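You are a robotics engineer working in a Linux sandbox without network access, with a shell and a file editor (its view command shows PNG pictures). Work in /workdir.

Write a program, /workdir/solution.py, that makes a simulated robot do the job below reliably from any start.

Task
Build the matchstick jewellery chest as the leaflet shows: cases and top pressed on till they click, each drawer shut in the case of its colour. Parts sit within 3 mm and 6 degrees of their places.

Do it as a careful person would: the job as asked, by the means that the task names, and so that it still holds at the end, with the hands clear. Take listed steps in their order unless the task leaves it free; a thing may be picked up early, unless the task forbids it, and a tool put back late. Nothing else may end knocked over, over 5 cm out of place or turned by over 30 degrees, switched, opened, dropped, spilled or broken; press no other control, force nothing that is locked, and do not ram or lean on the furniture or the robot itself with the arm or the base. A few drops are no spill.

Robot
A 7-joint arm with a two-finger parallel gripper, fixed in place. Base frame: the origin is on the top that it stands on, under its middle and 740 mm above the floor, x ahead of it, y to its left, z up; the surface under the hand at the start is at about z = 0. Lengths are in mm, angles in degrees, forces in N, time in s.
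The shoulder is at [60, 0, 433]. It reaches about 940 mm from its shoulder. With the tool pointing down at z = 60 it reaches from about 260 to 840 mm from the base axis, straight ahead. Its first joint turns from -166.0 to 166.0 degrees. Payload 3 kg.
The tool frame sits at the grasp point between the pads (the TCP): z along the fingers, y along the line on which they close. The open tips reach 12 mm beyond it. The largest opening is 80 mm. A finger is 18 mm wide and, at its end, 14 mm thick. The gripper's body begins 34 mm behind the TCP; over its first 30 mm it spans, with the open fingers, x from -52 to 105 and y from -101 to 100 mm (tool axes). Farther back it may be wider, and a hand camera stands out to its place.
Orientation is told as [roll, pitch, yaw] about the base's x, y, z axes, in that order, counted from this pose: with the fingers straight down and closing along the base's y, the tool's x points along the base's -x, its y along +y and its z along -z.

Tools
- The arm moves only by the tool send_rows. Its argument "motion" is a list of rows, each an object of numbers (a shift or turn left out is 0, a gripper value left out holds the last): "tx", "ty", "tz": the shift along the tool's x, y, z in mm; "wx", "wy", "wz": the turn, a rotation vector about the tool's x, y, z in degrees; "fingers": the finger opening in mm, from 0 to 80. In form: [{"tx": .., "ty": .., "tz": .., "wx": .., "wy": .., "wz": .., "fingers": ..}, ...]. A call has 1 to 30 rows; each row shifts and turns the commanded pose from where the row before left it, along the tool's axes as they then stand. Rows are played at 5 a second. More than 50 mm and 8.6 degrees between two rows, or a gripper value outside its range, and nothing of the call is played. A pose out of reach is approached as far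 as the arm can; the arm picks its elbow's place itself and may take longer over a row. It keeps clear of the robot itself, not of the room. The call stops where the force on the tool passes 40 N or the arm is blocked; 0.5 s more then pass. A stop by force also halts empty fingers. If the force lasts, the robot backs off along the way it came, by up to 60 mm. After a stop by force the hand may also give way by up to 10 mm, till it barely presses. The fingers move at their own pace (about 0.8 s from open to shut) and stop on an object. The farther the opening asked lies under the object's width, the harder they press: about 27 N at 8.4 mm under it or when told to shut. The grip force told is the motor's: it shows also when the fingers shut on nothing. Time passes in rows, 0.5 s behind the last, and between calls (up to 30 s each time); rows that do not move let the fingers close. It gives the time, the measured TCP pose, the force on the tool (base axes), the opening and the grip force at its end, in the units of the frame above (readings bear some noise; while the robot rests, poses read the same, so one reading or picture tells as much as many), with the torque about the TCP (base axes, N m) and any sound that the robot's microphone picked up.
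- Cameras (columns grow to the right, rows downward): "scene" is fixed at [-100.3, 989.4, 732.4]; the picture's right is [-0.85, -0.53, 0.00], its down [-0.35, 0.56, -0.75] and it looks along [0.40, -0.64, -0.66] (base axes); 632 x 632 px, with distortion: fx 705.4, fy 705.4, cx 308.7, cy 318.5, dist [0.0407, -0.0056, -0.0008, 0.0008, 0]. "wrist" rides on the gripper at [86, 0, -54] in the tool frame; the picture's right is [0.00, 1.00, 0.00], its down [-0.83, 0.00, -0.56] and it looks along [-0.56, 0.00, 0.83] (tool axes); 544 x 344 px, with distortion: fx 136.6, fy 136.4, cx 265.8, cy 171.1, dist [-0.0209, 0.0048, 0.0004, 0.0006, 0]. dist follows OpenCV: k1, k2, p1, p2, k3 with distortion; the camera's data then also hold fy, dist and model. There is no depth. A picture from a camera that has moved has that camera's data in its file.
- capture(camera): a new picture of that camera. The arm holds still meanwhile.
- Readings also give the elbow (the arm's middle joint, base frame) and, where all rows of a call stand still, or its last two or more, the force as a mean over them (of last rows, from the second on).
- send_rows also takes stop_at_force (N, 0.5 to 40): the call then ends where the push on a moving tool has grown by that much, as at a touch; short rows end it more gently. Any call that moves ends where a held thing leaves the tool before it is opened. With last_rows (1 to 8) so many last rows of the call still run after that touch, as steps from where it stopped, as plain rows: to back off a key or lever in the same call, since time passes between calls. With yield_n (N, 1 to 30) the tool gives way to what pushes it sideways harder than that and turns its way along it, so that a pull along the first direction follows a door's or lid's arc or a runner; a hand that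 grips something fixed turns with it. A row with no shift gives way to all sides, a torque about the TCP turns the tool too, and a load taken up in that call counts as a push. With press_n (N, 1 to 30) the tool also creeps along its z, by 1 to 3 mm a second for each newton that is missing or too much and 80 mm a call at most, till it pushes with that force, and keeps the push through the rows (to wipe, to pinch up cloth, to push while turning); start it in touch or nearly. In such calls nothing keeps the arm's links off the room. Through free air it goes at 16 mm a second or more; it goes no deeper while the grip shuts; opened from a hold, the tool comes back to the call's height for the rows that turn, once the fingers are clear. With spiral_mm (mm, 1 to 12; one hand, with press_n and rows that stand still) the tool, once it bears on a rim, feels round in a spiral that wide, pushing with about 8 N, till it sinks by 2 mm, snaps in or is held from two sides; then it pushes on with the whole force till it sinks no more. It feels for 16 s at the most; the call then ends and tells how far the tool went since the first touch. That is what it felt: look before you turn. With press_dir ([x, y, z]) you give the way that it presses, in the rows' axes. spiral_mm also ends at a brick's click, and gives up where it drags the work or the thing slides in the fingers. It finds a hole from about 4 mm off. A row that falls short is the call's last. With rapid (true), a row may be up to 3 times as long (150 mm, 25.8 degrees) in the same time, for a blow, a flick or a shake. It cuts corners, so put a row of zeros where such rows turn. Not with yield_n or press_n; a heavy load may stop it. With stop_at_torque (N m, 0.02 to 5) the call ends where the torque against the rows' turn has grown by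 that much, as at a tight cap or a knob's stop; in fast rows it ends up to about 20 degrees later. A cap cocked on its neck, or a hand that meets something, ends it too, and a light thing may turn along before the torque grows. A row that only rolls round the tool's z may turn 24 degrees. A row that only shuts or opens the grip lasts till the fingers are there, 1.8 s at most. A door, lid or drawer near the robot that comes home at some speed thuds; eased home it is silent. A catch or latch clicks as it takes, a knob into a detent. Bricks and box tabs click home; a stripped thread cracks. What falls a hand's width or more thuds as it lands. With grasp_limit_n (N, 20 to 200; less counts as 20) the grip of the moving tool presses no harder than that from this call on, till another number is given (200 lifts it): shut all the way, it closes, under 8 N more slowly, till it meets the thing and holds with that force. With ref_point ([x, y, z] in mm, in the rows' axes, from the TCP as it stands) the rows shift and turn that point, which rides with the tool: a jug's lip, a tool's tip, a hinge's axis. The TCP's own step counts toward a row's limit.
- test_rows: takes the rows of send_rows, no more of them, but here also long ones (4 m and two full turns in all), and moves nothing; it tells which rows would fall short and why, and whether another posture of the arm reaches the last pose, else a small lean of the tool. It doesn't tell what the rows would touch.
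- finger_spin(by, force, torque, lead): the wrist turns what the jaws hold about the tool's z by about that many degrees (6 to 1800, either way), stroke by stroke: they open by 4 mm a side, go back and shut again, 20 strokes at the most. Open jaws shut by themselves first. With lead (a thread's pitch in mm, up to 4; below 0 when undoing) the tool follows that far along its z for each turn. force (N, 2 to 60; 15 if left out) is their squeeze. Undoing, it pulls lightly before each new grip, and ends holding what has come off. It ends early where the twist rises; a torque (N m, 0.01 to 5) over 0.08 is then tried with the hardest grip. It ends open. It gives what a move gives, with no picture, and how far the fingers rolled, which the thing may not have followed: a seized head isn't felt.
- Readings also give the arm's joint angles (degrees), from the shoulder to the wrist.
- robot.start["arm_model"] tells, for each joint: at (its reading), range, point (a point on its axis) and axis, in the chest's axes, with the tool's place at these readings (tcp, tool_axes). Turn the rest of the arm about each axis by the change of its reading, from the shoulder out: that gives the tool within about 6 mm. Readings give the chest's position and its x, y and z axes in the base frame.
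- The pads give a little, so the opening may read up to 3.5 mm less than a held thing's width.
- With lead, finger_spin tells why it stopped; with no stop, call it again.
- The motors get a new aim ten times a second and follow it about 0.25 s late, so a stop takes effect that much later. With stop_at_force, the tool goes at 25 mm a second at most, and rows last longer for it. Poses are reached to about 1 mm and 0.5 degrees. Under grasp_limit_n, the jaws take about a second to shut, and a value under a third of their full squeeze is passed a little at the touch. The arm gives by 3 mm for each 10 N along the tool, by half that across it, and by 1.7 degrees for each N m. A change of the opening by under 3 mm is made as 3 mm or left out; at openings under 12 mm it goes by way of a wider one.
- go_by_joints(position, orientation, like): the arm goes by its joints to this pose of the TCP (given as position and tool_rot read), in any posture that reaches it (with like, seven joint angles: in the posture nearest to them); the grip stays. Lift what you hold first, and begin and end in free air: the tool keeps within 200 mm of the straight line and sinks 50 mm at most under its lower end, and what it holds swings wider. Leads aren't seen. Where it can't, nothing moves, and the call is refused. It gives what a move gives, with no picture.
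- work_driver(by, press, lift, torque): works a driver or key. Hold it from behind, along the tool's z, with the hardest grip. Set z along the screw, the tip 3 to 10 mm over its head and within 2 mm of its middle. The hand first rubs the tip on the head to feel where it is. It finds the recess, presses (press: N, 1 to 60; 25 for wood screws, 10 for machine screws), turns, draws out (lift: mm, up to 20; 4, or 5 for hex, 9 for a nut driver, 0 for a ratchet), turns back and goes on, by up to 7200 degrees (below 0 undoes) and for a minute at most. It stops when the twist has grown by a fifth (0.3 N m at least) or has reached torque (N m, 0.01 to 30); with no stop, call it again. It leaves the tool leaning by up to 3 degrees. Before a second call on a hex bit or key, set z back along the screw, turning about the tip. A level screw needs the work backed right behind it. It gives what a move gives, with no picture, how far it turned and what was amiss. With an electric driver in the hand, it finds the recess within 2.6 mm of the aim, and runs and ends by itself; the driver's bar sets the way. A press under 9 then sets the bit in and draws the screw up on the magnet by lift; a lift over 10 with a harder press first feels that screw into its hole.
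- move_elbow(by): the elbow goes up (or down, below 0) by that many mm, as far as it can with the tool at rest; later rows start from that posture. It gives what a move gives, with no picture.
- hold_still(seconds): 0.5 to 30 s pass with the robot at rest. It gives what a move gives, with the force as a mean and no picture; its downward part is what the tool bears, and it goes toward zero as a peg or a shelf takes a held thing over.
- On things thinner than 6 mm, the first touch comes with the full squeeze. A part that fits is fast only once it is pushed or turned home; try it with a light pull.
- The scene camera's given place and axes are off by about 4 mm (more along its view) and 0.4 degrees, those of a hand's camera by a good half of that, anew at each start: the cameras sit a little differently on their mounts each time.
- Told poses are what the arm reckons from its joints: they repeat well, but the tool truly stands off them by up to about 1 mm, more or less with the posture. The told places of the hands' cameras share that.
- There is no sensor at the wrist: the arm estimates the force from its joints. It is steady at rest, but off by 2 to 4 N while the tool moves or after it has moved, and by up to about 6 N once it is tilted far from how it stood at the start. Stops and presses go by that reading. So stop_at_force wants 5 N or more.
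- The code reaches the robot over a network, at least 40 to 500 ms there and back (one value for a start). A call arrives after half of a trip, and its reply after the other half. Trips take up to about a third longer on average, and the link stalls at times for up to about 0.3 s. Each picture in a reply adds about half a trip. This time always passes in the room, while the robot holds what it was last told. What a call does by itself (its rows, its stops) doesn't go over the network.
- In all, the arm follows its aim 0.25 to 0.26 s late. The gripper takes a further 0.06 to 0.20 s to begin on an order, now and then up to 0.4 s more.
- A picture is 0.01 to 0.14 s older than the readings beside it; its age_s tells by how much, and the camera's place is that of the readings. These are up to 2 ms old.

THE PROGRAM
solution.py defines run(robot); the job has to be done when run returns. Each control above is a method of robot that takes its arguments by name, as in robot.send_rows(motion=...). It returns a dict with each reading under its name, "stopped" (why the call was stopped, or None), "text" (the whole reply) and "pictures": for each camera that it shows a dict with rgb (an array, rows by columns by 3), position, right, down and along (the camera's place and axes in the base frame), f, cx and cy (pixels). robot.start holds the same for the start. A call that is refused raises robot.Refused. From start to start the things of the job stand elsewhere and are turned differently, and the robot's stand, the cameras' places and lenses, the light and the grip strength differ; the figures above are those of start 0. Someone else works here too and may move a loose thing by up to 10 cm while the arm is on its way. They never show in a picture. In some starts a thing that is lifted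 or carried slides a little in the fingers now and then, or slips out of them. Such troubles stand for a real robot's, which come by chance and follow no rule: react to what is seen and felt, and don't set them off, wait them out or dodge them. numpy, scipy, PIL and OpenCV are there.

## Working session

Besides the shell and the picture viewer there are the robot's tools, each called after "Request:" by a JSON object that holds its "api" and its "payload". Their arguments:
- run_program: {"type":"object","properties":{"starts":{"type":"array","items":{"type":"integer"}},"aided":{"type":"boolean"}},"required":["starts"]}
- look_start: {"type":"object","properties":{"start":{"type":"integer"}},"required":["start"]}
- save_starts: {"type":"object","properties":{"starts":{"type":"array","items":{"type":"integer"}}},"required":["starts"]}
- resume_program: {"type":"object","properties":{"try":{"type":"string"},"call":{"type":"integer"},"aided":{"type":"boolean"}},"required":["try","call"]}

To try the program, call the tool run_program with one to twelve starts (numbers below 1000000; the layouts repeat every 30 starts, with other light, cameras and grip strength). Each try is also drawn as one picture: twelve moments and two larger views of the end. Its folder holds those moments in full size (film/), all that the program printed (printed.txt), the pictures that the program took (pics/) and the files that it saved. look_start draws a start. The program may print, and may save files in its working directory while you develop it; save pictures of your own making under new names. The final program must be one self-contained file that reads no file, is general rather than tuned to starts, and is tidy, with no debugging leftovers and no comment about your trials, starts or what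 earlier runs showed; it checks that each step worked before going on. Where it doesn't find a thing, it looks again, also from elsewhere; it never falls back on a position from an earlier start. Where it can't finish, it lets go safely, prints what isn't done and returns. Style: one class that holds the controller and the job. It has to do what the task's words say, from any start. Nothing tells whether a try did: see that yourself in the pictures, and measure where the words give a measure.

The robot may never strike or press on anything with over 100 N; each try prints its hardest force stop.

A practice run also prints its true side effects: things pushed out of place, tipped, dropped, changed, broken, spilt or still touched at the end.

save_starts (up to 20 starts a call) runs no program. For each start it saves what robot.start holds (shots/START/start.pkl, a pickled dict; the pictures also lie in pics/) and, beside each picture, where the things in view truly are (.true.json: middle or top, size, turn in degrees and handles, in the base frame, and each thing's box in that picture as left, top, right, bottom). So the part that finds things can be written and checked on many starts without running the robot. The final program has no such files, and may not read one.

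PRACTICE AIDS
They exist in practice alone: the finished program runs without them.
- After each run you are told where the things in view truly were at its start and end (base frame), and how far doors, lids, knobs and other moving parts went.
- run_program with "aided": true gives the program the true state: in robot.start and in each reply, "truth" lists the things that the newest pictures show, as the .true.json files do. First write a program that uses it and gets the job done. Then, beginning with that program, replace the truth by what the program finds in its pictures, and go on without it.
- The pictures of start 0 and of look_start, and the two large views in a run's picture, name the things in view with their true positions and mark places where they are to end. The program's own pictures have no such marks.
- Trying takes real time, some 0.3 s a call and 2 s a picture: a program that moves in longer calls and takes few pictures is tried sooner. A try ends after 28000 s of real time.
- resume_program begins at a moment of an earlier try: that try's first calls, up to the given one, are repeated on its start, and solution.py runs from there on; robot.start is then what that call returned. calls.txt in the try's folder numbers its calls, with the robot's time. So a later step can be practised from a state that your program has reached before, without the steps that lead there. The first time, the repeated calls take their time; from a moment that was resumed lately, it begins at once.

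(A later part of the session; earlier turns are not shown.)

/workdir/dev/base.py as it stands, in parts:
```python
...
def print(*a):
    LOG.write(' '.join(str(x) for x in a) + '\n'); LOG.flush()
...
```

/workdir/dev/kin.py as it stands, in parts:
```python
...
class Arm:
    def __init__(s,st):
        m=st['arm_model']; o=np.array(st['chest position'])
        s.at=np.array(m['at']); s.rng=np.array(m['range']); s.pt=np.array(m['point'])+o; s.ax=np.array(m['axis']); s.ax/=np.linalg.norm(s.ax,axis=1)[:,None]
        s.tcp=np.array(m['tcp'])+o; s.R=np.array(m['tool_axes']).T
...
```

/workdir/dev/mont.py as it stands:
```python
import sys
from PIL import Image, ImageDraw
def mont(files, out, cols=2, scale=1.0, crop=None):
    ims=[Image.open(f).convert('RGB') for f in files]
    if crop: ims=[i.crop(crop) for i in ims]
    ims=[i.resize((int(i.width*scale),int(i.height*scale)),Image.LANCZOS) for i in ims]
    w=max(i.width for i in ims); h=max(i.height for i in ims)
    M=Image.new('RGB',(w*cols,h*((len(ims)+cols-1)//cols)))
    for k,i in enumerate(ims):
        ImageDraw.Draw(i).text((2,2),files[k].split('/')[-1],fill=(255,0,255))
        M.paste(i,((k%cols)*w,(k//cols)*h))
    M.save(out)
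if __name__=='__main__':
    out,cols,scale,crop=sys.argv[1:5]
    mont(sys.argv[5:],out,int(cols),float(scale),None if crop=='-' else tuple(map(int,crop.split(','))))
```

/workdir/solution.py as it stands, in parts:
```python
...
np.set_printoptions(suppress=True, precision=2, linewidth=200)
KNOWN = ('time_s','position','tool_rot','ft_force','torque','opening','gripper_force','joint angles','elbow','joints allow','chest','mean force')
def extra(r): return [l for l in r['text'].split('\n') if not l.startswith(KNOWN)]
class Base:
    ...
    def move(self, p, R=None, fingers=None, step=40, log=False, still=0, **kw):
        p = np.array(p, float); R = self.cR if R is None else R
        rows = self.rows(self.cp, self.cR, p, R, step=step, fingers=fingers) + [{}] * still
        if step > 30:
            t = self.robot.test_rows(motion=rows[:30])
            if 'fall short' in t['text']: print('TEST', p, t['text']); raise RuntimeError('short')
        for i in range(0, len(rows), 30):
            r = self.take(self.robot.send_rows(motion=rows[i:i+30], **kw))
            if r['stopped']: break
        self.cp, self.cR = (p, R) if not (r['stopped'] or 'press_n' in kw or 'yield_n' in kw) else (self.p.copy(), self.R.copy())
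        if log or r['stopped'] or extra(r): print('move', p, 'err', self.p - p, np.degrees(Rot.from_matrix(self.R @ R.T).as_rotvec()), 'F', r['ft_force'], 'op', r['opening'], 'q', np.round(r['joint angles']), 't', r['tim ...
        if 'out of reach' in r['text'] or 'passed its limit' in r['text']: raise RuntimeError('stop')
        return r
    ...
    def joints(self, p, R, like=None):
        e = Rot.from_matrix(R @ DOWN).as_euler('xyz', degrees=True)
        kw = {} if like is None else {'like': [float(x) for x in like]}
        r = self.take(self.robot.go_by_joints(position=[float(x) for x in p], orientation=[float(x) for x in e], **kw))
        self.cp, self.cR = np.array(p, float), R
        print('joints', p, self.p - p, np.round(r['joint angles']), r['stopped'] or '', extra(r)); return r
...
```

```bash
mkdir -p /workdir/dev/v1; cd /workdir/dev/v1; cat > core.py <<'E'
import itertools

import cv2
import numpy as np
from numpy.linalg import inv, norm
from scipy.spatial.transform import Rotation


def frame(position=(0, 0, 0), yaw=0, pitch=0, roll=0):
    pose = np.eye(4)
    pose[:3, :3] = Rotation.from_euler('xyz', [roll, pitch, yaw], degrees=True).as_matrix()
    pose[:3, 3] = position
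    return pose


DOWN = np.diag([-1.0, 1.0, -1.0, 1.0])


def tool(position, yaw=0, pitch=0, roll=0):
    return frame(position, yaw, pitch, roll) @ DOWN


def shifted(pose, by):
    pose = pose.copy()
    pose[:3, 3] += by
    return pose


def heading(pose):
    return np.degrees(np.arctan2(-pose[0, 1], pose[1, 1]))


def turn_between(a, b):
    return Rotation.from_matrix(a[:3, :3].T @ b[:3, :3]).as_rotvec(degrees=True)


def blend(a, b, shares):
    poses = np.tile(np.eye(4), (len(shares), 1, 1))
    poses[:, :3, 3] = a[:3, 3] + np.outer(shares, b[:3, 3] - a[:3, 3])
    turns = Rotation.from_rotvec(np.outer(shares, turn_between(a, b)), degrees=True)
    poses[:, :3, :3] = a[:3, :3] @ turns.as_matrix()
    return poses


def rows_through(poses):
    rows = []
    for a, b in zip(poses, poses[1:]):
        values = [*(a[:3, :3].T @ (b[:3, 3] - a[:3, 3])), *turn_between(a, b)]
        rows.append(dict(zip(('tx', 'ty', 'tz', 'wx', 'wy', 'wz'), map(float, values))))
    return rows


def box(x, y, z, pose=np.eye(4)):
    spans = np.array([x, y, z], float)
    return pose @ frame(spans.mean(1)), np.abs(spans[:, 1] - spans[:, 0]) / 2


def gaps(poses_a, halves_a, poses_b, halves_b):
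    """Clearances between two broadcast sets of boxes, by their separating axes."""
    turn_a = np.swapaxes(poses_a[..., :3, :3], -1, -2)
    turn = turn_a @ poses_b[..., :3, :3]
    size = np.abs(turn)
    shift = (turn_a @ (poses_b[..., :3, 3] - poses_a[..., :3, 3])[..., None])[..., 0]
    faces_a = np.abs(shift) - halves_a - (size * halves_b[..., None, :]).sum(-1)
    faces_b = np.abs((turn * shift[..., None]).sum(-2)) - halves_b - (size * halves_a[..., None]).sum(-2)
    i, j = [1, 2, 0], [2, 0, 1]
    edges = (np.abs(shift[..., j, None] * turn[..., i, :] - shift[..., i, None] * turn[..., j, :])
             - halves_a[..., i, None] * size[..., j, :] - halves_a[..., j, None] * size[..., i, :]
             - halves_b[..., None, i] * size[..., j] - halves_b[..., None, j] * size[..., i])
    edges = np.where(size < 0.999, edges / np.sqrt(np.maximum(1 - turn ** 2, 1e-6)), -np.inf)
    return np.maximum(np.maximum(faces_a.max(-1), faces_b.max(-1)), edges.max((-1, -2)))


COLOURS = ('red', 'green', 'blue', 'yellow')
SEATS = {'foot': frame()}
SEATS.update({c + ' case': frame((0, 0, 14 + 30.1 * k)) for k, c in enumerate(COLOURS)})
SEATS['top'] = frame((0, 0, 134.5))
SEATS.update({c + ' drawer': frame((-1, 0, 21 + 30.1 * k)) for k, c in enumerate(COLOURS)})
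SEATS.update({'mirror': frame((19.5, 0, 141.8)), 'left cone': frame((-12, 27, 149.5)),
              'right cone': frame((-12, -27, 149.5))})
BOUNDS = {'foot': ((-45, 45), (-52, 52), (0, 18)), 'case': ((-29, 29), (-29, 29), (0, 34)),
          'top': ((-29, 29), (-42, 42), (0, 25)), 'drawer': ((-40, 26), (-23, 23), (0, 19)),
          'mirror': ((-3, 3), (-28, 28), (0, 66)), 'cone': ((-8.5, 8.5), (-8.5, 8.5), (0, 35))}
WIDTHS = {'case': 58, 'top': 58, 'drawer': 46, 'mirror': 6, 'cone': 17}
HAND = [box((-21, 21), (-102, 102), (-105, -34)), box((-54, -20), (-17, 17), (-84, -46)),
        box((-13.5, 13.5), (-22, 22), (-13, 13), frame((92, 0, -64.5), pitch=-34)),
        box((20, 95), (-12, 12), (-125, -72)), box((-50, 50), (-92, 50), (-160, -105)),
        box((-58, 58), (-58, 58), (-265, -150))]


def kind(name):
    return name.split()[-1]


class ChestBuilder:
    def __init__(self, robot):
        self.robot = robot
        self.loose = {}
        self.built = ['foot']
        self.foot = self.board = self.holder = None
        self.held = self.in_hand = None
        model = robot.start['arm_model']
        self.shoulder = np.add(robot.start['chest position'], model['point'][1])
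        self.note(robot.start)

    # ---- the arm

    def note(self, reply):
        roll, pitch, yaw = reply['tool_rot']
        self.pose = tool(reply['position'], yaw, pitch, roll)
        self.force = np.array(reply['ft_force'])
        self.opening = reply['opening']
        self.joints = np.array(reply['joint angles'])
        return reply

    def play(self, rows, **options):
        for first in range(0, len(rows), 30):
            reply = self.note(self.robot.send_rows(motion=rows[first:first + 30], **options))
            if self.held and self.opening < WIDTHS[kind(self.held)] - 4:
                raise RuntimeError(f'the {self.held} left the fingers')
            if reply['stopped'] or 'out of reach' in reply['text']:
                if 'stop_at_force' in options or 'press_n' in options:
                    break
                raise RuntimeError('the arm was stopped on its way')
        return reply

    @staticmethod
    def leg(start, goal, step):
        count = max(1, norm(goal[:3, 3] - start[:3, 3]) / step, norm(turn_between(start, goal)) / 8)
        return blend(start, goal, np.linspace(0, 1, int(np.ceil(count)) + 1))

    def move(self, goal, step=20, **options):
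        return self.play(rows_through(self.leg(self.pose, goal, step)), **options)

    def nudge(self, by, step=3, **options):
        return self.move(shifted(self.pose, by), step, **options)

    def settle(self, goal, within=0.3):
        for _ in range(8):
            if np.abs(goal[:3, 3] - self.pose[:3, 3]).max() < within and norm(turn_between(self.pose, goal)) < within:
                break
            self.move(goal, 6)

    def fingers(self, opening, **options):
        return self.play([{'fingers': float(opening)}], **options)

    def wrists(self, poses):
        axis = poses[:, :3, 2]
        flange = poses[:, :3, 3] - 207 * axis
        side = self.shoulder + (0, 0, 290) + (flange - self.shoulder) * (0.3, 0.3, 0) - flange
        side -= axis * (side * axis).sum(1, keepdims=True)
        return flange + 88 * side / norm(side, axis=1, keepdims=True)

    def elbow_room(self, poses):
        return norm(self.wrists(poses) - self.shoulder, axis=1)

    def angles(self, pose):
        yaw, pitch, roll = Rotation.from_matrix((pose @ DOWN)[:3, :3]).as_euler('ZYX', degrees=True)
        x, y, _ = pose[:3, 3] - 207 * pose[:3, 2] - self.shoulder
        middle = np.degrees(np.arctan2(y, x)) + 45
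        return np.array([middle + (yaw - middle + 180) % 360 - 180, pitch, roll])

    def raise_elbow(self):
        if abs(self.joints[2]) > 12:
            self.note(self.robot.move_elbow(by=300))

    # ---- keeping clear

    def obstacles(self, skip=()):
        board = self.board
        fixed = [box((-120, 180), (-340, 340), (-60, 0), board), box((-2000, 2000), (-2000, 2000), (-90, -27), board),
                 box((-57, 57), (-64, 64), (0, 10), board),
                 box((0, 60), (-400, 400), (0, 400), board @ frame((190, 0, -27), pitch=36)),
                 box((-200, 152), (-133, 218), (0, 103))]
        if self.holder is not None and 'mirror' not in skip:
            fixed.append(box((-9, 9), (-36, 36), (0, 10), self.holder))
        things = {**self.loose, **{name: self.foot @ SEATS[name] for name in self.built}}
        return fixed + [box(*BOUNDS[kind(name)], pose) for name, pose in things.items()
                        if name != self.held and name not in skip]

    def clearance(self, poses, obstacles, opening):
        solids = list(HAND)
        for side, (z, thick) in itertools.product((-1, 1), (((2, 12), 16), ((-10, 2), 21), ((-34, -10), 28))):
            solids.append(box((-9, 9), (side * opening / 2, side * (opening / 2 + thick)), z))
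        if self.held:
            solids.append(box(*BOUNDS[kind(self.held)], self.in_hand))
        wrists = np.tile(np.eye(4), (len(poses), 1, 1, 1))
        wrists[:, 0, :3, 3] = self.wrists(poses)
        mine = np.concatenate([poses[:, None] @ np.array([s[0] for s in solids]), wrists], 1)
        halves = np.array([s[1] for s in solids] + [(58, 58, 58)])
        others, sizes = (np.array(column) for column in zip(*obstacles))
        return gaps(mine[:, :, None], halves[:, None], others, sizes).min(1)

    def routes(self, goal):
        start = self.pose
        a, b = start[:3, 3], goal[:3, 3]
        first, last = self.angles(start), self.angles(goal)
        spots = [(a + b) / 2] + [(self.board @ (u, v, 0, 1))[:3] for u in (-130, -70, 0, 60, 115, 160)
                                 for v in range(-240, 241, 80)]
        found = [(0, [a, b], [0, 1])]
        for spot, z, lift_a, lift_b in itertools.product(spots, range(90, 340, 30), (0, 1), (0, 1)):
            if (lift_a and z <= a[2]) or (lift_b and z <= b[2]):
                continue
            points = [a] + [np.r_[a[:2], z]] * lift_a + [np.r_[spot[:2], z]] + [np.r_[b[:2], z]] * lift_b + [b]
            legs = norm(np.diff(points, axis=0), axis=1)
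            before, after = legs[lift_a], legs[lift_a + 1]
            cost = legs.sum() + 20 * len(points) + (2 * z if self.held else 0)
            for extra, share in ((0, before / (before + after + 1e-6)), (60, 0), (60, 1)):
                if not extra or norm(last - first) > 30:
                    found.append((cost + extra, points, [0] * (1 + lift_a) + [share] + [1] * (1 + lift_b)))
        for _, points, shares in sorted(found, key=lambda route: route[0]):
            legs = []
            for k in range(len(points) - 1):
                turn = (last - first) * (shares[k + 1] - shares[k])
                count = int(np.ceil(max(1, norm(points[k + 1] - points[k]) / 25, np.abs(turn).sum() / 8)))
                steps = np.linspace(0, 1, count + 1)[:, None]
                poses = np.tile(np.eye(4), (count + 1, 1, 1))
                poses[:, :3, 3] = points[k] + steps * (points[k + 1] - points[k])
                angles = first + (last - first) * shares[k] + steps * turn
                poses[:, :3, :3] = Rotation.from_euler('ZYX', angles, degrees=True).as_matrix()
                legs.append(poses @ DOWN)
            yield legs

    def travel(self, goal):
        obstacles = self.obstacles() + [box((-120, 180), (-340, 340), (0, 26), self.board)]
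        ends = np.array([self.pose, goal])
        end_gaps, end_room = self.clearance(ends, obstacles, self.opening), self.elbow_room(ends)
        refusals = 0
        for legs in self.routes(goal):
            poses = np.concatenate(legs)
            away = norm(poses[:, None, :3, 3] - ends[:, :3, 3], axis=2)
            if (self.elbow_room(poses) < np.minimum(290, (end_room - 15 + 0.1 * away).min(1))).any():
                continue
            wanted = np.minimum(15, (end_gaps - 2 + 0.15 * away[..., None]).min(1))
            if any((self.clearance(poses[k::4], obstacles, self.opening) < wanted[k::4]).any()
                   for k in range(min(4, len(poses)))):
                continue
            rough = np.concatenate([leg[np.unique(np.r_[0:len(leg):5, len(leg) - 1])][:-1] for leg in legs] + [ends[1:]])
            if 'fall short' in self.robot.test_rows(motion=rows_through(rough)[:30])['text']:
                refusals += 1
                if refusals > 12:
                    break
                continue
            self.play([row for leg in legs for row in rows_through(leg) + [{}]])
            self.raise_elbow()
            return
        raise RuntimeError('no free way for the arm')

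    # ---- taking and putting

    @staticmethod
    def grips(name, final):
        def grip(x, z, yaw, pitch):
            tilt = np.radians(abs(pitch))
            return tool((x, 0, max(z, 3.5 + 12 * np.cos(tilt) + 9 * np.sin(tilt))), yaw, pitch)
        tilts = (0, 12, -12, 25, -25)
        if kind(name) == 'drawer' and final:
            return [tool((-25, 0, 16.5), 180, 60)]
        if kind(name) == 'cone':
            return [grip(0, 0, yaw, -8) for yaw in (0, 45, -45, 90, -90, 135, -135, 180)]
        x, z, yaws = {'case': (0, 21, (0, 180)), 'top': (0, 0, (90, -90)), 'drawer': (-2, 0, (0, 180)),
                      'mirror': (0, 65, (90, -90))}[kind(name)]
        return [grip(x, z, yaw, pitch) for pitch in tilts for yaw in yaws]

    def hover(self, name, grasp):
        return shifted(grasp, np.array([0, 0, 30]) - 15 * grasp[:3, 2])

    def span(self, name):
        return min(80, WIDTHS[kind(name)] + 22)

    def can_hold(self, name, grasp, skip):
        poses = blend(grasp, self.hover(name, grasp), np.linspace(0, 1, 4))
        free = self.clearance(poses, self.obstacles(skip), self.span(name)).min(0)
        return free[0] > 1.5 and free[1:].min() > 4 and self.elbow_room(poses).min() > 255

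    def choose_grip(self, name, final):
        for grip in self.grips(name, final):
            if self.can_hold(name, self.loose[name] @ grip, (name,)):
                return grip
        return None

    def take(self, name, final=True):
        for _ in range(4):
            grip = self.choose_grip(name, final)
            if grip is None:
                raise RuntimeError(f'no way to take the {name}')
            hover = self.hover(name, self.loose[name] @ grip)
            self.travel(hover)
            self.fingers(self.span(name))
            self.look_at(name)
            grasp = self.loose[name] @ grip
            there = self.hover(name, grasp)
            if norm(there[:3, 3] - hover[:3, 3]) < 8 and norm(turn_between(there, hover)) < 8:
                break
        else:
            raise RuntimeError(f'the {name} does not stay in its place')
        self.move(there)
        if self.move(shifted(grasp, (0, 0, 2)), 5, stop_at_force=8)['stopped']:
            self.move(there)
            raise RuntimeError(f'the fingers met something at the {name}')
        self.settle(grasp, 0.6)
        self.fingers(0)
        if abs(self.opening - WIDTHS[kind(name)]) > 2.5:
            self.fingers(self.span(name))
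            self.move(there)
            raise RuntimeError(f'the {name} is not between the fingers')
        self.held, self.in_hand = name, inv(self.pose) @ self.loose.pop(name)
        self.look_at_grasp()
        self.move(shifted(self.pose, (0, 0, 15)), 5)
        self.move(shifted(self.hover(name, grasp), (0, 0, 0)), 10)

    def let_go(self):
        name, self.held = self.held, None
        self.fingers(min(self.span(name), WIDTHS[kind(name)] + 16))

    def holding_at(self, place):
        return place @ inv(self.in_hand)

    def bring_over(self, name, height):
        seat = SEATS[name]
        self.travel(shifted(self.holding_at(self.foot @ seat), (0, 0, height + 20)))
        self.look_at_chest()
        self.settle(shifted(self.holding_at(self.foot @ seat), (0, 0, height + 3)))
        self.look_at_chest()
        self.settle(shifted(self.holding_at(self.foot @ seat), (0, 0, height + 2)))
        return self.holding_at(self.foot @ seat)

    def push_down(self, goal, force, step=2.0):
        """Lowers the tool along the upright line through goal till it clicks or bears force."""
        free = self.force[2]
        for _ in range(30):
            aside = np.clip(0.5 * (goal - self.pose)[:2, 3], -0.4, 0.4)
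            if 'snap' in self.nudge((*aside, -step))['text']:
                return True
            if self.force[2] - free > force:
                break
        return False

    def unload(self):
        for _ in range(4):
            if self.force[2] < 1.5:
                break
            self.nudge((0, 0, self.force[2] / 2.6))

    def press_on(self, name):
        self.take(name)
        goal = self.bring_over(name, 4)
        clicked = self.push_down(goal, 7, 1.5)
        if not clicked and self.pose[2, 3] - goal[2, 3] > 2.5:
            clicked = 'snap' in self.play([{}], press_n=12, spiral_mm=5, press_dir=list(-self.pose[2, :3]))['text']
        if not clicked:
            clicked = self.push_down(self.pose, 22)
        self.unload()
        self.let_go()
        self.move(self.hover(name, self.pose))
        self.built.append(name)
        self.check(name, clicked)

    def stand_on(self, name):
        if kind(name) == 'cone':
            self.loose[name] = self.loose[name] @ frame(yaw=heading(self.foot) - heading(self.loose[name]))
        self.take(name)
        if kind(name) == 'cone':
            self.in_hand = self.in_hand @ frame(yaw=heading(self.pose) - heading(self.pose @ self.in_hand))
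        goal = self.bring_over(name, 11 if kind(name) == 'cone' else 7)
        self.push_down(goal, 7)
        home = self.pose[2, 3] - goal[2, 3] < 2
        self.unload()
        self.let_go()
        self.move(self.hover(name, self.pose))
        self.built.append(name)
        self.check(name, home)

    def stage(self, name):
        self.take(name, final=False)
        final = self.grips(name, True)[0]
        for v in (150, 180, 210, 240, 270):
            place = self.board @ frame((-66, v, 0))
            grasp = self.holding_at(place)
            held, self.held = self.held, None
            fits = self.can_hold(name, grasp, ()) and self.can_hold(name, place @ final, ())
            self.held = held
            if fits:
                break
        else:
            raise RuntimeError(f'no room to regrip the {name}')
        self.travel(self.hover(name, grasp))
        self.look_at_hand()
        grasp = self.holding_at(place)
        self.move(shifted(grasp, (0, 0, 2)), 6)
        self.move(shifted(grasp, (0, 0, -0.5)), 2)
        self.loose[name] = place
        self.let_go()
        self.move(self.hover(name, self.pose))

    def slide_in(self, name):
        if self.choose_grip(name, True) is None:
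            self.stage(name)
        self.take(name)

        def at(depth):
            return self.holding_at(self.foot @ SEATS[name] @ frame((depth - 54, 0, 0.6)))
        self.travel(shifted(at(-20), (0, 0, 8)))
        self.look_at_chest()
        self.settle(at(-5))
        self.look_at_chest()
        self.settle(at(-2))
        for depth in (3, 8):
            self.settle(at(depth), 0.4)
        self.look_at_chest()
        self.move(at(32), 3)
        self.let_go()
        self.move(self.foot @ SEATS[name] @ tool((-80, 0, 12), 180, 60), 10)
        self.fingers(0)
        self.move(self.foot @ SEATS[name] @ tool((-78, 0, 9.5), 180, 60), 10)
        self.move(self.foot @ SEATS[name] @ tool((-60, 0, 9.5), 180, 60), 3)
        self.settle(self.foot @ SEATS[name] @ tool((-56.5, 0, 9.5), 180, 60), 0.4)
        self.move(self.foot @ SEATS[name] @ tool((-85, 0, 15), 180, 60), 10)
        self.built.append(name)
        self.check(name, True)

    def build(self):
        self.survey()
        steps = {'case': self.press_on, 'top': self.press_on, 'drawer': self.slide_in,
                 'mirror': self.stand_on, 'cone': self.stand_on}
        for name in list(SEATS)[1:]:
            steps[kind(name)](name)
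        self.move(shifted(self.pose, (0, 0, 60)))
E
cat > aid.py <<'E'


import pickle, traceback, time
LOG = open('log.txt', 'w')
np.set_printoptions(suppress=True, precision=1, linewidth=200)
def log(*a):
    LOG.write(' '.join(str(x) for x in a) + '\n'); LOG.flush()
KNOWN = ('time_s','position','tool_rot','ft_force','torque','opening','gripper_force','joint angles','elbow','joints allow','chest','mean force')
def extra(r): return [l for l in r['text'].split('\n') if not l.startswith(KNOWN)]
TRUE = {'foot': 'chest foot', 'top': 'chest top', 'mirror': 'little mirror', 'left cone': 'ring cone', 'right cone': 'ring cone'}
for c in COLOURS:
    TRUE[c + ' case'] = c + ' drawer case'; TRUE[c + ' drawer'] = c + ' little drawer'
class Spy:
    def __init__(s, robot): s.r = robot; s.start = robot.start; s.n = 0; s.truth = robot.start.get('truth', []); s.t = 0; s.last = {}; s.owner = None
    def __getattr__(s, k):
        f = getattr(s.r, k)
        def g(**kw):
            r = f(**kw); s.n += 1; s.t = r.get('time_s', s.t)
            if r.get('truth') is not None: s.truth = r['truth']
            e = extra(r)
            if k == 'test_rows':
                if 'fall short' in r['text']: log('  #%d test' % s.n, r['text'][:250].replace('\n', ' '))
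            elif k != 'capture' and e and not (k == 'move_elbow' and 'out of reach' in e[0]): log('  #%d %.0fs' % (s.n, s.t), k, r['position'], r['ft_force'], r['opening'], e)
            return r
        return g
class Aided(ChestBuilder):
    nsnap = 0
    def snap(self, tag, cam='wrist'):
        r = self.robot.capture(camera=cam)
        c = dict(r['pictures'][cam]); c['png'] = cv2.imencode('.png', c.pop('rgb'))[1].tobytes()
        pickle.dump(dict(cam=c, truth=r.get('truth'), tag=tag, pose=self.pose, opening=self.opening, joints=self.joints, held=self.held, in_hand=self.in_hand, built=list(self.built), loose=dict(self.loose), foot=self.foot, call=self.robot.n),
                    open('snap_%03d_%s_%s.pkl' % (self.nsnap, cam, tag.replace(' ', '-')), 'wb')); self.nsnap += 1
    def true(self, name, near=None):
        ts = [t for t in self.robot.truth if t['name'] == TRUE[name]]
        if not ts: return None, None
        if near is not None: ts.sort(key=lambda t: norm(np.array(t['centre']) - near[:3, 3]))
        t = ts[0]
        return frame(t['centre'], t['yaw'] + 90) @ frame(-np.array(BOUNDS[kind(name)]).mean(1)), t
    def flat(self, pose):
        pose = pose.copy(); pose[2, 3] = 27; return pose
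    def survey(self):
        self.foot = self.flat(self.true('foot')[0]); self.board = self.foot.copy()
        for n in list(SEATS)[1:]:
            near = self.foot @ frame((138, -250 if n == 'left cone' else -305, 0))
            p = self.true(n, near)[0]
            if p is not None: self.loose[n] = self.flat(p)
        self.holder = self.loose['mirror'].copy()
        self.travel(self.foot @ tool((0, 0, 220), 0)); self.snap('high')
        for yaw in (-30, 45, 120, 195):
            self.travel(self.foot @ tool((0, 0, 75), yaw)); self.snap('calib')
    def refresh(self):
        for n in self.loose:
            p, t = self.true(n, self.loose[n])
            if p is None: continue
            d = inv(self.loose[n]) @ p
            if norm(d[:3, 3]) > 3 or abs(heading(d)) > 3 and kind(n) != 'cone' or t['tilt'] > 3:
                if kind(n) == 'cone' and norm(d[:3, 3]) > 120: continue
                log('  MOVED', n, 'by', d[:3, 3], 'turn %.0f' % heading(d), 'tilt', t['tilt'], 'now at', (inv(self.board) @ p)[:3, 3], 't', self.robot.t)
                if t['tilt'] > 10: self.snap('tipped', 'scene'); raise ValueError('tipped')
                self.loose[n] = self.flat(p)
    def look_at(self, name):
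        self.snap('hover ' + name); self.refresh()
    def look_at_grasp(self):
        self.snap('grasp ' + self.held)
        p, t = self.true(self.held, self.pose); d = inv(self.pose @ self.in_hand) @ p
        if norm(d[:3, 3]) > 2.5: log('  grasp off', d[:3, 3])
        c = self.in_hand @ frame(); self.in_hand[1, 3] = 0
    def look_at_hand(self, snap=True):
        if snap: self.snap('hand ' + self.held)
        p, t = self.true(self.held, self.pose); b = self.pose @ self.in_hand; d = inv(b) @ p
        if norm(d[:3, 3]) > 1.8 or t['tilt'] > 1.5:
            log('  SLID', self.held, d[:3, 3], 'turn %.0f' % heading(d), 'tilt', t['tilt'], 't', self.robot.t)
            if t['tilt'] < 3: self.in_hand = inv(self.pose) @ shifted(b, p[:3, 3] - b[:3, 3]); self.in_hand[1, 3] = 0
    def look_at_chest(self):
        self.snap('chest ' + self.held); self.look_at_hand(False)
        p, t = self.true('foot')
        if p is not None:
            if t['tilt'] > 0: log('  tower tilt', t['tilt'])
            if norm((p - self.foot)[:2, 3]) > 0: log('  foot now', p[:3, 3], heading(p))
            self.foot = self.flat(p)
    def check(self, name, ok):
        self.snap('done ' + name)
        p, t = self.true(name, self.foot @ SEATS[name]); d = inv(self.foot @ SEATS[name]) @ p
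        log('DONE', name, ok, d[:3, 3], 'turn %.0f tilt %d' % (heading(d), t['tilt']), 'q', self.joints.round(), '#%d t %.0f' % (self.robot.n, self.robot.t))
        if norm(d[:3, 3]) > 3.5: raise ValueError('not seated')
    def travel(self, goal):
        t = time.process_time(); super().travel(goal); t = time.process_time() - t
        if t > 2 or abs(self.joints[2]) > 30: log('  travel %.1fs' % t, goal[:3, 3], self.joints.round())
    def push_down(self, goal, force, step=2.0):
        r = super().push_down(goal, force, step); log('  pushed', r, (self.pose - goal)[:3, 3], self.force); return r
    def build(self):
        self.survey()
        steps = {'case': self.press_on, 'top': self.press_on, 'drawer': self.slide_in, 'mirror': self.stand_on, 'cone': self.stand_on}
        for name in list(SEATS)[1:]:
            for k in range(3):
                try:
                    steps[kind(name)](name); break
                except RuntimeError as e:
                    log('TROUBLE', name, e, '#%d t %.0f' % (self.robot.n, self.robot.t), self.pose[:3, 3], self.joints.round())
                    self.note(self.robot.hold_still(seconds=1.5)); self.snap('trouble'); self.snap('trouble', 'scene')
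                    if self.held and 'left the fingers' in str(e):
                        p, t = self.true(self.held, self.pose); log('   lies', t, 'hand', (inv(self.board) @ self.pose)[:3, 3])
                        if t is None or t['tilt'] > 5 or abs(p[2, 3] - 27) > 2: return
                        self.loose[self.held] = self.flat(p); self.held = None
                    elif self.held or 'no way' in str(e): return
            else: return
        self.move(shifted(self.pose, (0, 0, 60))); log('ALL DONE')
def run(robot):
    try: Aided(Spy(robot)).build()
    except Exception: log(traceback.format_exc())
E
cat core.py aid.py > /workdir/solution.py; cd /workdir/tmp; python3 -c "import sys; sys.path.insert(0,'..'); import solution"
```

```text
(no output)
```

Request:
{"api": "run_program", "payload": {"starts": [0,1,9,10], "aided": true}}

```text
start 0: the program ran to its end; ended at 178 s after 153 calls; force stops 0; side effects: none; picture: runs/014_start0/film.png
truly, at the start (base frame, mm): red little drawer middle [328.0, 180.0, 36.0], turned -90.0 degrees; green little drawer middle [228.0, 280.0, 36.0], turned -90.0 degrees; blue little drawer middle [228.0, 180.0, 36.0], turned -90.0 degrees; yellow little drawer middle [328.0, 280.0, 36.0], turned -90.0 degrees; little mirror middle [429.0, 425.0, 60.0], turned -90.0 degrees; ring cone middle [425.0, 175.0, 45.0], turned -90.0 degrees; ring cone middle [425.0, 120.0, 45.0], turned -90.0 degrees; red drawer case middle [237.0, 705.0, 44.0], turned -90.0 degrees; green drawer case middle [367.0, 585.0, 44.0], turned -90.0 degrees; blue drawer case middle [237.0, 585.0, 44.0], turned -90.0 degrees; yellow drawer case middle [367.0, 705.0, 44.0], turned -90.0 degrees; chest top middle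 [425.0, 265.0, 40.0], turned -90.0 degrees; chest foot middle [287.0, 425.0, 36.0], turned -90.0 degrees; drawer work board middle [317.0, 425.0, 19.0], turned -90.0 degrees; jewellery chest leaflet middle [589.0, 406.0, 133.0], turned -88.0 degrees
truly, at the end (base frame, mm): red little drawer middle [328.0, 180.0, 36.0], turned -90.0 degrees; green little drawer middle [228.0, 280.0, 36.0], turned -90.0 degrees; blue little drawer middle [228.0, 180.0, 36.0], turned -90.0 degrees; yellow little drawer middle [328.0, 280.0, 36.0], turned -90.0 degrees; little mirror middle [429.0, 425.0, 60.0], turned -90.0 degrees; ring cone middle [425.0, 175.0, 45.0], turned -90.0 degrees; ring cone middle [425.0, 120.0, 45.0], turned -90.0 degrees; red drawer case middle [287.0, 425.0, 58.0], turned -90.0 degrees; green drawer case middle [287.0, 425.0, 88.0], turned -90.0 degrees; blue drawer case middle [287.0, 425.0, 118.0], turned -90.0 degrees; yellow drawer case middle [287.0, 425.0, 148.0], turned -90.0 degrees; chest top middle [425.0, 265.0, 40.0], turned -90.0 degrees; chest foot middle [287.0, 425.0, 36.0], turned -89.0 degrees; drawer work board middle [317.0, 425.0, 19.0], turned -90.0 degrees; jewellery chest leaflet middle [589.0, 406.0, 133.0], turned -88.0 degrees

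start 1: the program ran to its end; ended at 171 s after 191 calls; force stops 0; side effects: none; picture: runs/014_start1/film.png
truly, at the start (base frame, mm): red little drawer middle [359.0, -34.0, 36.0], turned -135.0 degrees; green little drawer middle [360.0, 107.0, 36.0], turned -135.0 degrees; blue little drawer middle [289.0, 36.0, 36.0], turned -135.0 degrees; yellow little drawer middle [430.0, 36.0, 36.0], turned -135.0 degrees; little mirror middle [604.0, 68.0, 60.0], turned -135.0 degrees; ring cone middle [424.0, -106.0, 45.0], turned -135.0 degrees; ring cone middle [385.0, -145.0, 45.0], turned -135.0 degrees; red drawer case middle [666.0, 401.0, 44.0], turned -135.0 degrees; green drawer case middle [673.0, 225.0, 44.0], turned -135.0 degrees; blue drawer case middle [581.0, 317.0, 44.0], turned -135.0 degrees; yellow drawer case middle [758.0, 310.0, 44.0], turned -135.0 degrees; chest top middle [488.0, -43.0, 40.0], turned -135.0 degrees; jewellery chest leaflet middle [747.0, -15.0, 133.0], turned -137.0 degrees; chest foot middle [503.0, 168.0, 36.0], turned -135.0 degrees; drawer work board middle [525.0, 147.0, 19.0], turned -135.0 degrees
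truly, at the end (base frame, mm): red little drawer middle [359.0, -34.0, 36.0], turned -135.0 degrees; green little drawer middle [360.0, 107.0, 36.0], turned -135.0 degrees; blue little drawer middle [289.0, 36.0, 36.0], turned -135.0 degrees; yellow little drawer middle [430.0, 36.0, 36.0], turned -135.0 degrees; little mirror middle [604.0, 68.0, 60.0], turned -135.0 degrees; ring cone middle [424.0, -106.0, 45.0], turned -135.0 degrees; ring cone middle [385.0, -145.0, 45.0], turned -135.0 degrees; red drawer case middle [504.0, 168.0, 58.0], turned -135.0 degrees; green drawer case middle [504.0, 168.0, 88.0], turned -135.0 degrees; blue drawer case middle [504.0, 168.0, 118.0], turned -135.0 degrees; yellow drawer case middle [504.0, 168.0, 148.0], turned -135.0 degrees; chest top middle [488.0, -43.0, 40.0], turned -135.0 degrees; chest foot middle [504.0, 168.0, 36.0], turned -135.0 degrees; drawer work board middle [525.0, 147.0, 19.0], turned -135.0 degrees; jewellery chest leaflet middle [747.0, -15.0, 133.0], turned -137.0 degrees

start 9: the program ran to its end; ended at 177 s after 186 calls; force stops 0; side effects: none; picture: runs/014_start9/film.png
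truly, at the start (base frame, mm): red little drawer middle [230.0, -228.0, 36.0], turned 180.0 degrees; green little drawer middle [330.0, -128.0, 36.0], turned 180.0 degrees; blue little drawer middle [230.0, -128.0, 36.0], turned 180.0 degrees; yellow little drawer middle [330.0, -228.0, 36.0], turned 180.0 degrees; little mirror middle [475.0, -329.0, 60.0], turned 180.0 degrees; ring cone middle [225.0, -325.0, 45.0], turned 180.0 degrees; ring cone middle [170.0, -325.0, 45.0], turned 180.0 degrees; red drawer case middle [755.0, -137.0, 44.0], turned 180.0 degrees; green drawer case middle [635.0, -267.0, 44.0], turned 180.0 degrees; blue drawer case middle [635.0, -137.0, 44.0], turned 180.0 degrees; yellow drawer case middle [755.0, -267.0, 44.0], turned 180.0 degrees; chest top middle [315.0, -325.0, 40.0], turned 180.0 degrees; chest foot middle [475.0, -187.0, 36.0], turned 180.0 degrees; drawer work board middle [475.0, -217.0, 19.0], turned 180.0 degrees; jewellery chest leaflet middle [515.0, -497.0, 133.0], turned -180.0 degrees
truly, at the end (base frame, mm): red little drawer middle [230.0, -228.0, 36.0], turned 180.0 degrees; green little drawer middle [330.0, -128.0, 36.0], turned 180.0 degrees; blue little drawer middle [230.0, -128.0, 36.0], turned 180.0 degrees; yellow little drawer middle [330.0, -228.0, 36.0], turned 180.0 degrees; little mirror middle [475.0, -329.0, 60.0], turned 180.0 degrees; ring cone middle [225.0, -325.0, 45.0], turned 180.0 degrees; ring cone middle [170.0, -325.0, 45.0], turned -180.0 degrees; red drawer case middle [475.0, -187.0, 58.0], turned -180.0 degrees; green drawer case middle [475.0, -187.0, 88.0], turned 180.0 degrees; blue drawer case middle [475.0, -187.0, 118.0], turned 180.0 degrees; yellow drawer case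 middle [475.0, -187.0, 148.0], turned 180.0 degrees; chest top middle [315.0, -325.0, 40.0], turned 180.0 degrees; chest foot middle [475.0, -187.0, 36.0], turned -180.0 degrees; drawer work board middle [475.0, -217.0, 19.0], turned 180.0 degrees; jewellery chest leaflet middle [515.0, -497.0, 133.0], turned -180.0 degrees

start 10: the program ran to its end; ended at 168 s after 174 calls; force stops 0; side effects: none; picture: runs/014_start10/film.png
truly, at the start (base frame, mm): red little drawer middle [278.0, 180.0, 36.0], turned -90.0 degrees; green little drawer middle [178.0, 280.0, 36.0], turned -90.0 degrees; blue little drawer middle [178.0, 180.0, 36.0], turned -90.0 degrees; yellow little drawer middle [278.0, 280.0, 36.0], turned -90.0 degrees; little mirror middle [379.0, 425.0, 60.0], turned -90.0 degrees; ring cone middle [375.0, 175.0, 45.0], turned -90.0 degrees; ring cone middle [375.0, 120.0, 45.0], turned -90.0 degrees; red drawer case middle [187.0, 705.0, 44.0], turned -90.0 degrees; green drawer case middle [317.0, 585.0, 44.0], turned -90.0 degrees; blue drawer case middle [187.0, 585.0, 44.0], turned -90.0 degrees; yellow drawer case middle [317.0, 705.0, 44.0], turned -90.0 degrees; chest top middle [375.0, 265.0, 40.0], turned -90.0 degrees; chest foot middle [237.0, 425.0, 36.0], turned -90.0 degrees; drawer work board middle [267.0, 425.0, 19.0], turned -90.0 degrees; jewellery chest leaflet middle [545.0, 338.0, 133.0], turned -91.0 degrees
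truly, at the end (base frame, mm): red little drawer middle [278.0, 180.0, 36.0], turned -90.0 degrees; green little drawer middle [178.0, 280.0, 36.0], turned -90.0 degrees; blue little drawer middle [178.0, 180.0, 36.0], turned -90.0 degrees; yellow little drawer middle [278.0, 280.0, 36.0], turned -90.0 degrees; little mirror middle [379.0, 425.0, 60.0], turned -90.0 degrees; ring cone middle [375.0, 175.0, 45.0], turned -90.0 degrees; ring cone middle [375.0, 120.0, 45.0], turned -90.0 degrees; red drawer case middle [237.0, 425.0, 58.0], turned -90.0 degrees; green drawer case middle [237.0, 425.0, 88.0], turned -90.0 degrees; blue drawer case middle [237.0, 425.0, 118.0], turned -90.0 degrees; yellow drawer case middle [237.0, 425.0, 148.0], turned -90.0 degrees; chest top middle [375.0, 265.0, 40.0], turned -90.0 degrees; chest foot middle [237.0, 425.0, 36.0], turned -90.0 degrees; drawer work board middle [267.0, 425.0, 19.0], turned -90.0 degrees; jewellery chest leaflet middle [545.0, 338.0, 133.0], turned -91.0 degrees
```

```bash
cd /workdir; for d in $(ls -d runs/* | tail -4); do echo == $d; cut -c1-260 $d/log.txt; done
```

```text
== runs/014_start0
  #47 57s send_rows [286.9, 424.7, 62.1] [0.1, -1.6, 4.4] 58.1 ['heard: snap']
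  pushed True [-0.1 -0.3  0.2] [ 0.1 -1.6  4.4]
DONE red case True [0. 0. 0.] turn -0 tilt 0 q [ 75.  30. -10. 137.  20.  14.  47.] #51 t 61
  #89 103s send_rows [286.9, 424.9, 91.9] [-0.7, -2.2, 3.7] 58.1 ['heard: snap']
  pushed True [-0.2 -0.1  0. ] [-0.7 -2.2  3.7]
DONE green case True [ 0.   0.  -0.1] turn -0 tilt 0 q [ 78.  25. -13. 139.  18.  17.  49.] #93 t 107
  #117 136s send_rows [287.2, 425.1, 122.0] [-2.3, -2.5, 7.6] 58.1 ['heard: snap']
  pushed True [ 0.1 -0.  -0. ] [-2.3 -2.5  7.6]
DONE blue case True [ 0.   0.  -0.2] turn -0 tilt 0 q [ 82.  20. -17. 140.  16.  22.  50.] #121 t 139
  #146 171s send_rows [287.3, 424.7, 153.2] [0.5, -1.9, 8.2] 58.1 ['heard: snap']
  pushed True [ 0.2 -0.1  0.2] [ 0.5 -1.9  8.2]
DONE yellow case True [ 0.   0.  -0.3] turn -0 tilt 0 q [ 83.  15. -19. 141.  13.  25.  52.] #150 t 175
TROUBLE top no way to take the top #150 t 175 [287.3 424.  197.8] [ 83.  15. -19. 141.  13.  25.  52.]
== runs/014_start1
  #56 54s send_rows [503.1, 168.1, 62.8] [-0.5, 0.1, 4.5] 57.9 ['heard: snap']
  pushed True [0.2 0.1 0.2] [-0.5  0.1  4.5]
DONE red case True [-0.  0.  0.] turn -0 tilt 0 q [ 33.  29.  -9. 139.  20.  13.  51.] #61 t 57
  #96 88s send_rows [502.6, 168.4, 92.1] [1.9, -0.6, 7.9] 57.9 ['heard: snap']
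  pushed True [-0.2 -0.1 -0. ] [ 1.9 -0.6  7.9]
DONE green case True [-0.   0.  -0.1] turn -0 tilt 0 q [ 36.  24. -12. 140.  17.  17.  54.] #100 t 91
  #138 124s send_rows [503.3, 167.8, 122.2] [0.0, 0.7, 3.1] 57.9 ['heard: snap']
  pushed True [ 0.  -0.1  0. ] [0.  0.7 3.1]
DONE blue case True [ 0.7  0.7 -0.2] turn -0 tilt 0 q [ 38.  19. -15. 142.  13.  21.  56.] #142 t 127
  foot now [504. 168.  27.] -45.00000000000001
  #184 165s send_rows [503.9, 168.0, 152.3] [-1.0, 1.6, 6.1] 57.9 ['heard: snap']
  pushed True [0.1 0.1 0. ] [-1.   1.6  6.1]
DONE yellow case True [-0.   0.  -0.3] turn -0 tilt 0 q [ 40.  14. -17. 142.  10.  24.  58.] #188 t 168
TROUBLE top no way to take the top #188 t 168 [504.1 167.6 197.5] [ 40.  14. -17. 142.  10.  24.  58.]
== runs/014_start10
  #51 51s send_rows [236.6, 425.2, 62.8] [-1.2, 2.1, 4.4] 58.1 ['heard: snap']
  pushed True [-0.4  0.2  0.1] [-1.2  2.1  4.4]
DONE red case True [0. 0. 0.] turn -0 tilt 0 q [ 86.  29. -14. 140.  30.  13.  45.] #55 t 54
  #92 89s send_rows [236.5, 425.0, 92.3] [0.1, -1.3, 9.1] 58.1 ['heard: snap']
  pushed True [-0.1  0.  -0. ] [ 0.1 -1.3  9.1]
DONE green case True [ 0.   0.  -0.1] turn -1 tilt 0 q [ 80.  22. -10. 143.  15.  15.  57.] #96 t 92
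  #130 125s send_rows [236.9, 425.0, 121.7] [-1.0, 0.8, 3.3] 58.1 ['heard: snap']
  pushed True [-0.1  0.1  0. ] [-1.   0.8  3.3]
DONE blue case True [ 0.   0.  -0.2] turn -0 tilt 0 q [ 83.  18. -13. 144.  13.  19.  58.] #134 t 128
  #167 162s send_rows [236.4, 425.0, 153.1] [1.6, 0.9, 3.4] 58.1 ['heard: snap']
  pushed True [0.  0.1 0.1] [1.6 0.9 3.4]
DONE yellow case True [ 0.   0.  -0.3] turn -0 tilt 0 q [ 84.  12. -15. 145.   8.  23.  62.] #171 t 165
TROUBLE top no way to take the top #171 t 165 [236.  424.3 197.7] [ 84.  12. -15. 145.   8.  23.  62.]
== runs/014_start9
  pushed False [0.5 0.1 1.2] [ 0.3 -0.3  6.1]
  #53 55s send_rows [475.3, -186.9, 61.3] [-3.2, 1.2, 11.1] 58.0 ['heard: snap']
  pushed True [-0.2  0.  -1. ] [-3.2  1.2 11.1]
DONE red case True [0. 0. 0.] turn -0 tilt 0 q [ -5.  28. -13. 141.  29.  13.  44.] #58 t 59
  #96 94s send_rows [474.9, -186.2, 92.4] [0.5, 1.4, 9.4] 58.0 ['heard: snap']
  pushed True [-0.1  0.1 -0.1] [0.5 1.4 9.4]
DONE green case True [ 0.   0.  -0.1] turn -0 tilt 0 q [-14.  22.  -8. 144.  13.  15.  56.] #100 t 97
  #137 131s send_rows [474.8, -187.3, 122.6] [-1.9, -1.4, 9.5] 58.0 ['heard: snap']
  pushed True [-0.1 -0.1  0.1] [-1.9 -1.4  9.5]
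DONE blue case True [ 0.   0.  -0.2] turn -0 tilt 0 q [-12.  16. -11. 146.  11.  18.  58.] #141 t 134
  #179 172s send_rows [475.4, -186.9, 151.7] [-2.6, 2.3, 8.9] 58.0 ['heard: snap']
  pushed True [ 0.3 -0.  -0.3] [-2.6  2.3  8.9]
DONE yellow case True [ 0.   0.  -0.3] turn -0 tilt 0 q [-10.  12. -13. 146.   6.  23.  62.] #183 t 175
TROUBLE top no way to take the top #183 t 175 [ 475.  -186.9  197.7] [-10.  12. -13. 146.   6.  23.  62.]
```

```bash
cd /workdir; cat > tmp/a.py <<'E'
import json,numpy as np
for s in range(30):
    T={t['name']:t for t in json.load(open(f'shots/{s}/pics/000_scene.true.json'))['things']}
    f=T['chest foot']; L=T['jewellery chest leaflet']; a=np.radians(f['yaw']+90); U=np.array([np.cos(a),np.sin(a)]); V=np.array([-U[1],U[0]])
    d=np.array(L['centre'][:2])-f['centre'][:2]; cu,cv=d@U,d@V; dy=np.radians((L['yaw']-f['yaw']+180)%360-180)
    ue=lambda v: cu-L['size'][1]/2-(v-cv)*np.tan(dy)
    print(s,L['size'],'centre %.0f %.0f dyaw %.0f'%(cu,cv,np.degrees(dy)),'edge at v=-160: %.0f, v=0: %.0f, v=200 %.0f'%(ue(-160),ue(0),ue(200)), [n for n in T if n.split()[-1] not in ('drawer','case','cone','mirror','top','foot','board','leaflet')])
E
python3 tmp/a.py
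```

```text
0 [420.0, 193.0, 265.0] centre 302 -19 dyaw 2 edge at v=-160: 210, v=0: 205, v=200 198 []
1 [420.0, 193.0, 265.0] centre 302 43 dyaw -2 edge at v=-160: 198, v=0: 204, v=200 211 []
2 [420.0, 193.0, 265.0] centre 300 0 dyaw 0 edge at v=-160: 204, v=0: 204, v=200 204 []Traceback (most recent call last):
  File "/workdir/tmp/a.py", line 4, in <module>
    f=T['chest foot']; L=T['jewellery chest leaflet']; a=np.radians(f['yaw']+90); U=np.array([np.cos(a),np.sin(a)]); V=np.array([-U[1],U[0]])
                         ~^^^^^^^^^^^^^^^^^^^^^^^^^^^
KeyError: 'jewellery chest leaflet'
```

```bash
cd /workdir; sed -i "s#T={t\['name'\]:t for t in json.load(open(f'shots/{s}/pics/000_scene.true.json'))\['things'\]}#T={t['name']:t for c in ('scene','wrist') for t in json.load(open(f'shots/{s}/pics/000_{c}.true.json'))['things']}\n    if 'jewellery chest leaflet' not in T: continue#" tmp/a.py; python3 tmp/a.py | cut -c1-100
```

```text
0 [420.0, 193.0, 265.0] centre 302 -19 dyaw 2 edge at v=-160: 210, v=0: 205, v=200 198 []
1 [420.0, 193.0, 265.0] centre 302 43 dyaw -2 edge at v=-160: 198, v=0: 204, v=200 211 []
2 [420.0, 193.0, 265.0] centre 300 0 dyaw 0 edge at v=-160: 204, v=0: 204, v=200 204 []
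5 [420.0, 193.0, 265.0] centre 305 -11 dyaw 2 edge at v=-160: 214, v=0: 208, v=200 201 []
7 [420.0, 193.0, 265.0] centre 302 -49 dyaw 2 edge at v=-160: 209, v=0: 204, v=200 197 []
8 [420.0, 193.0, 265.0] centre 302 7 dyaw 0 edge at v=-160: 206, v=0: 206, v=200 206 []
9 [420.0, 193.0, 265.0] centre 310 40 dyaw 0 edge at v=-160: 214, v=0: 214, v=200 214 []
10 [420.0, 193.0, 265.0] centre 308 -87 dyaw -1 edge at v=-160: 210, v=0: 213, v=200 217 []
12 [420.0, 193.0, 265.0] centre 304 25 dyaw 0 edge at v=-160: 208, v=0: 208, v=200 208 []
13 [420.0, 193.0, 265.0] centre 302 7 dyaw 2 edge at v=-160: 211, v=0: 206, v=200 199 []
15 [420.0, 193.0, 265.0] centre 295 28 dyaw 0 edge at v=-160: 198, v=0: 198, v=200 198 []
16 [420.0, 193.0, 265.0] centre 305 -59 dyaw -1 edge at v=-160: 207, v=0: 210, v=200 213 []Traceback (most recent call last):
  File "/workdir/tmp/a.py", line 5, in <module>
    f=T['chest foot']; L=T['jewellery chest leaflet']; a=np.radians(f['yaw']+90); U=np.array([np.cos(a),np.sin(a)]); V=np.array([-U[1],U[0]])
      ~^^^^^^^^^^^^^^
KeyError: 'chest foot'
```

```bash
cd /workdir; cat > tmp/a.py <<'E'
import json,numpy as np
for s in range(30):
    S={c:[t['name'] for t in json.load(open(f'shots/{s}/pics/000_{c}.true.json'))['things']] for c in ('scene','wrist')}
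    print(s,len(S['scene']),len(S['wrist']), 'foot' , 'chest foot' in S['scene'], 'chest foot' in S['wrist'], end=' | ')
E
python3 tmp/a.py; python3 dev/mont.py tmp/a.png 4 0.62 - shots/{17,3,1,9}/pics/000_scene.png shots/{17,3,1,9}/pics/000_wrist.png
```

```text
0 15 15 foot True True | 1 15 15 foot True True | 2 15 15 foot True True | 3 14 14 foot True True | 4 14 14 foot True True | 5 15 15 foot True True | 6 13 13 foot True True | 7 15 15 foot True True | 8 15 15 foot True True | 9 15 15 foot True True | 10 15 15 foot True True | 11 14 14 foot True True | 12 15 15 foot True True | 13 15 15 foot True True | 14 14 14 foot True True | 15 15 15 foot True True | 16 15 15 foot True True | 17 13 13 foot False False | 18 14 14 foot True True | 19 15 15 foot True True | 20 13 13 foot False False | 21 13 13 foot False False | 22 13 13 foot False False | 23 14 14 foot True True | 24 15 15 foot True True | 25 13 13 foot False False | 26 15 15 foot True True | 27 15 15 foot True True | 28 14 14 foot True True | 29 14 14 foot True True | 
```

View /workdir/tmp/a.png

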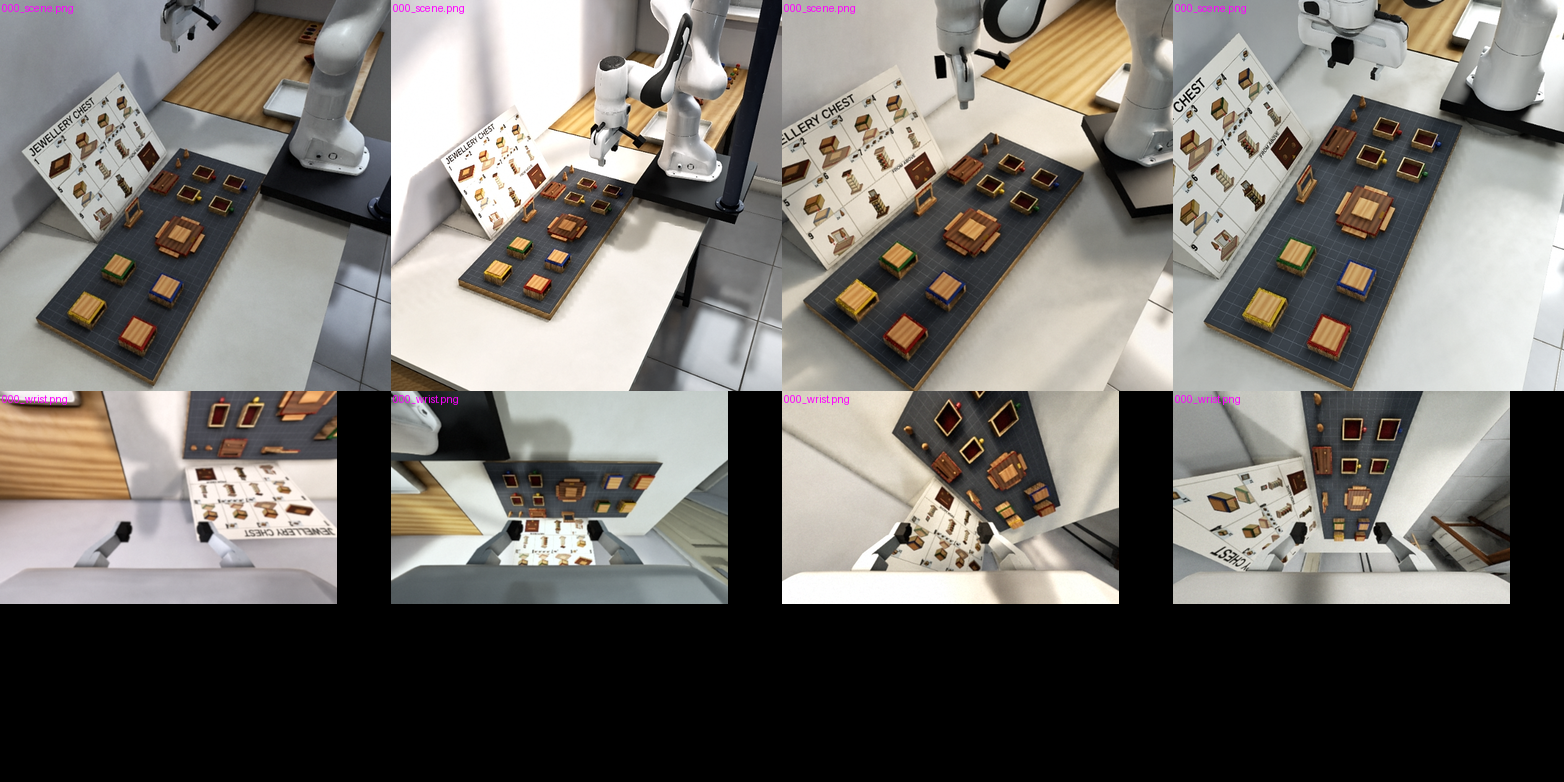

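```bash
cd /workdir/dev/v1; python3 - <<'E'
s=open('core.py').read()
s=s.replace("frame((190, 0, -27), pitch=36)","frame((197, 0, -27), pitch=36)")
open('core.py','w').write(s)
s=open('aid.py').read()
s=s.replace("self.foot = self.flat(self.true('foot')[0]); self.board","f = self.true('foot')[0]\n        self.foot = self.flat(f if f is not None else self.true('mirror')[0] @ frame((-142, 0, 0))); self.board")
open('aid.py','w').write(s)
E
cat core.py aid.py > /workdir/solution.py
cat > /workdir/dev/logs.sh <<'E'
#!/bin/bash
# usage: logs.sh RUN [pattern to drop]
for d in /workdir/runs/$1_*; do echo == $(basename $d); grep -v -E "${2:-heard: snap|pushed True|foot now}" $d/log.txt | cut -c1-${3:-260}; done
E
chmod +x /workdir/dev/logs.sh
```

```text
(no output)
```

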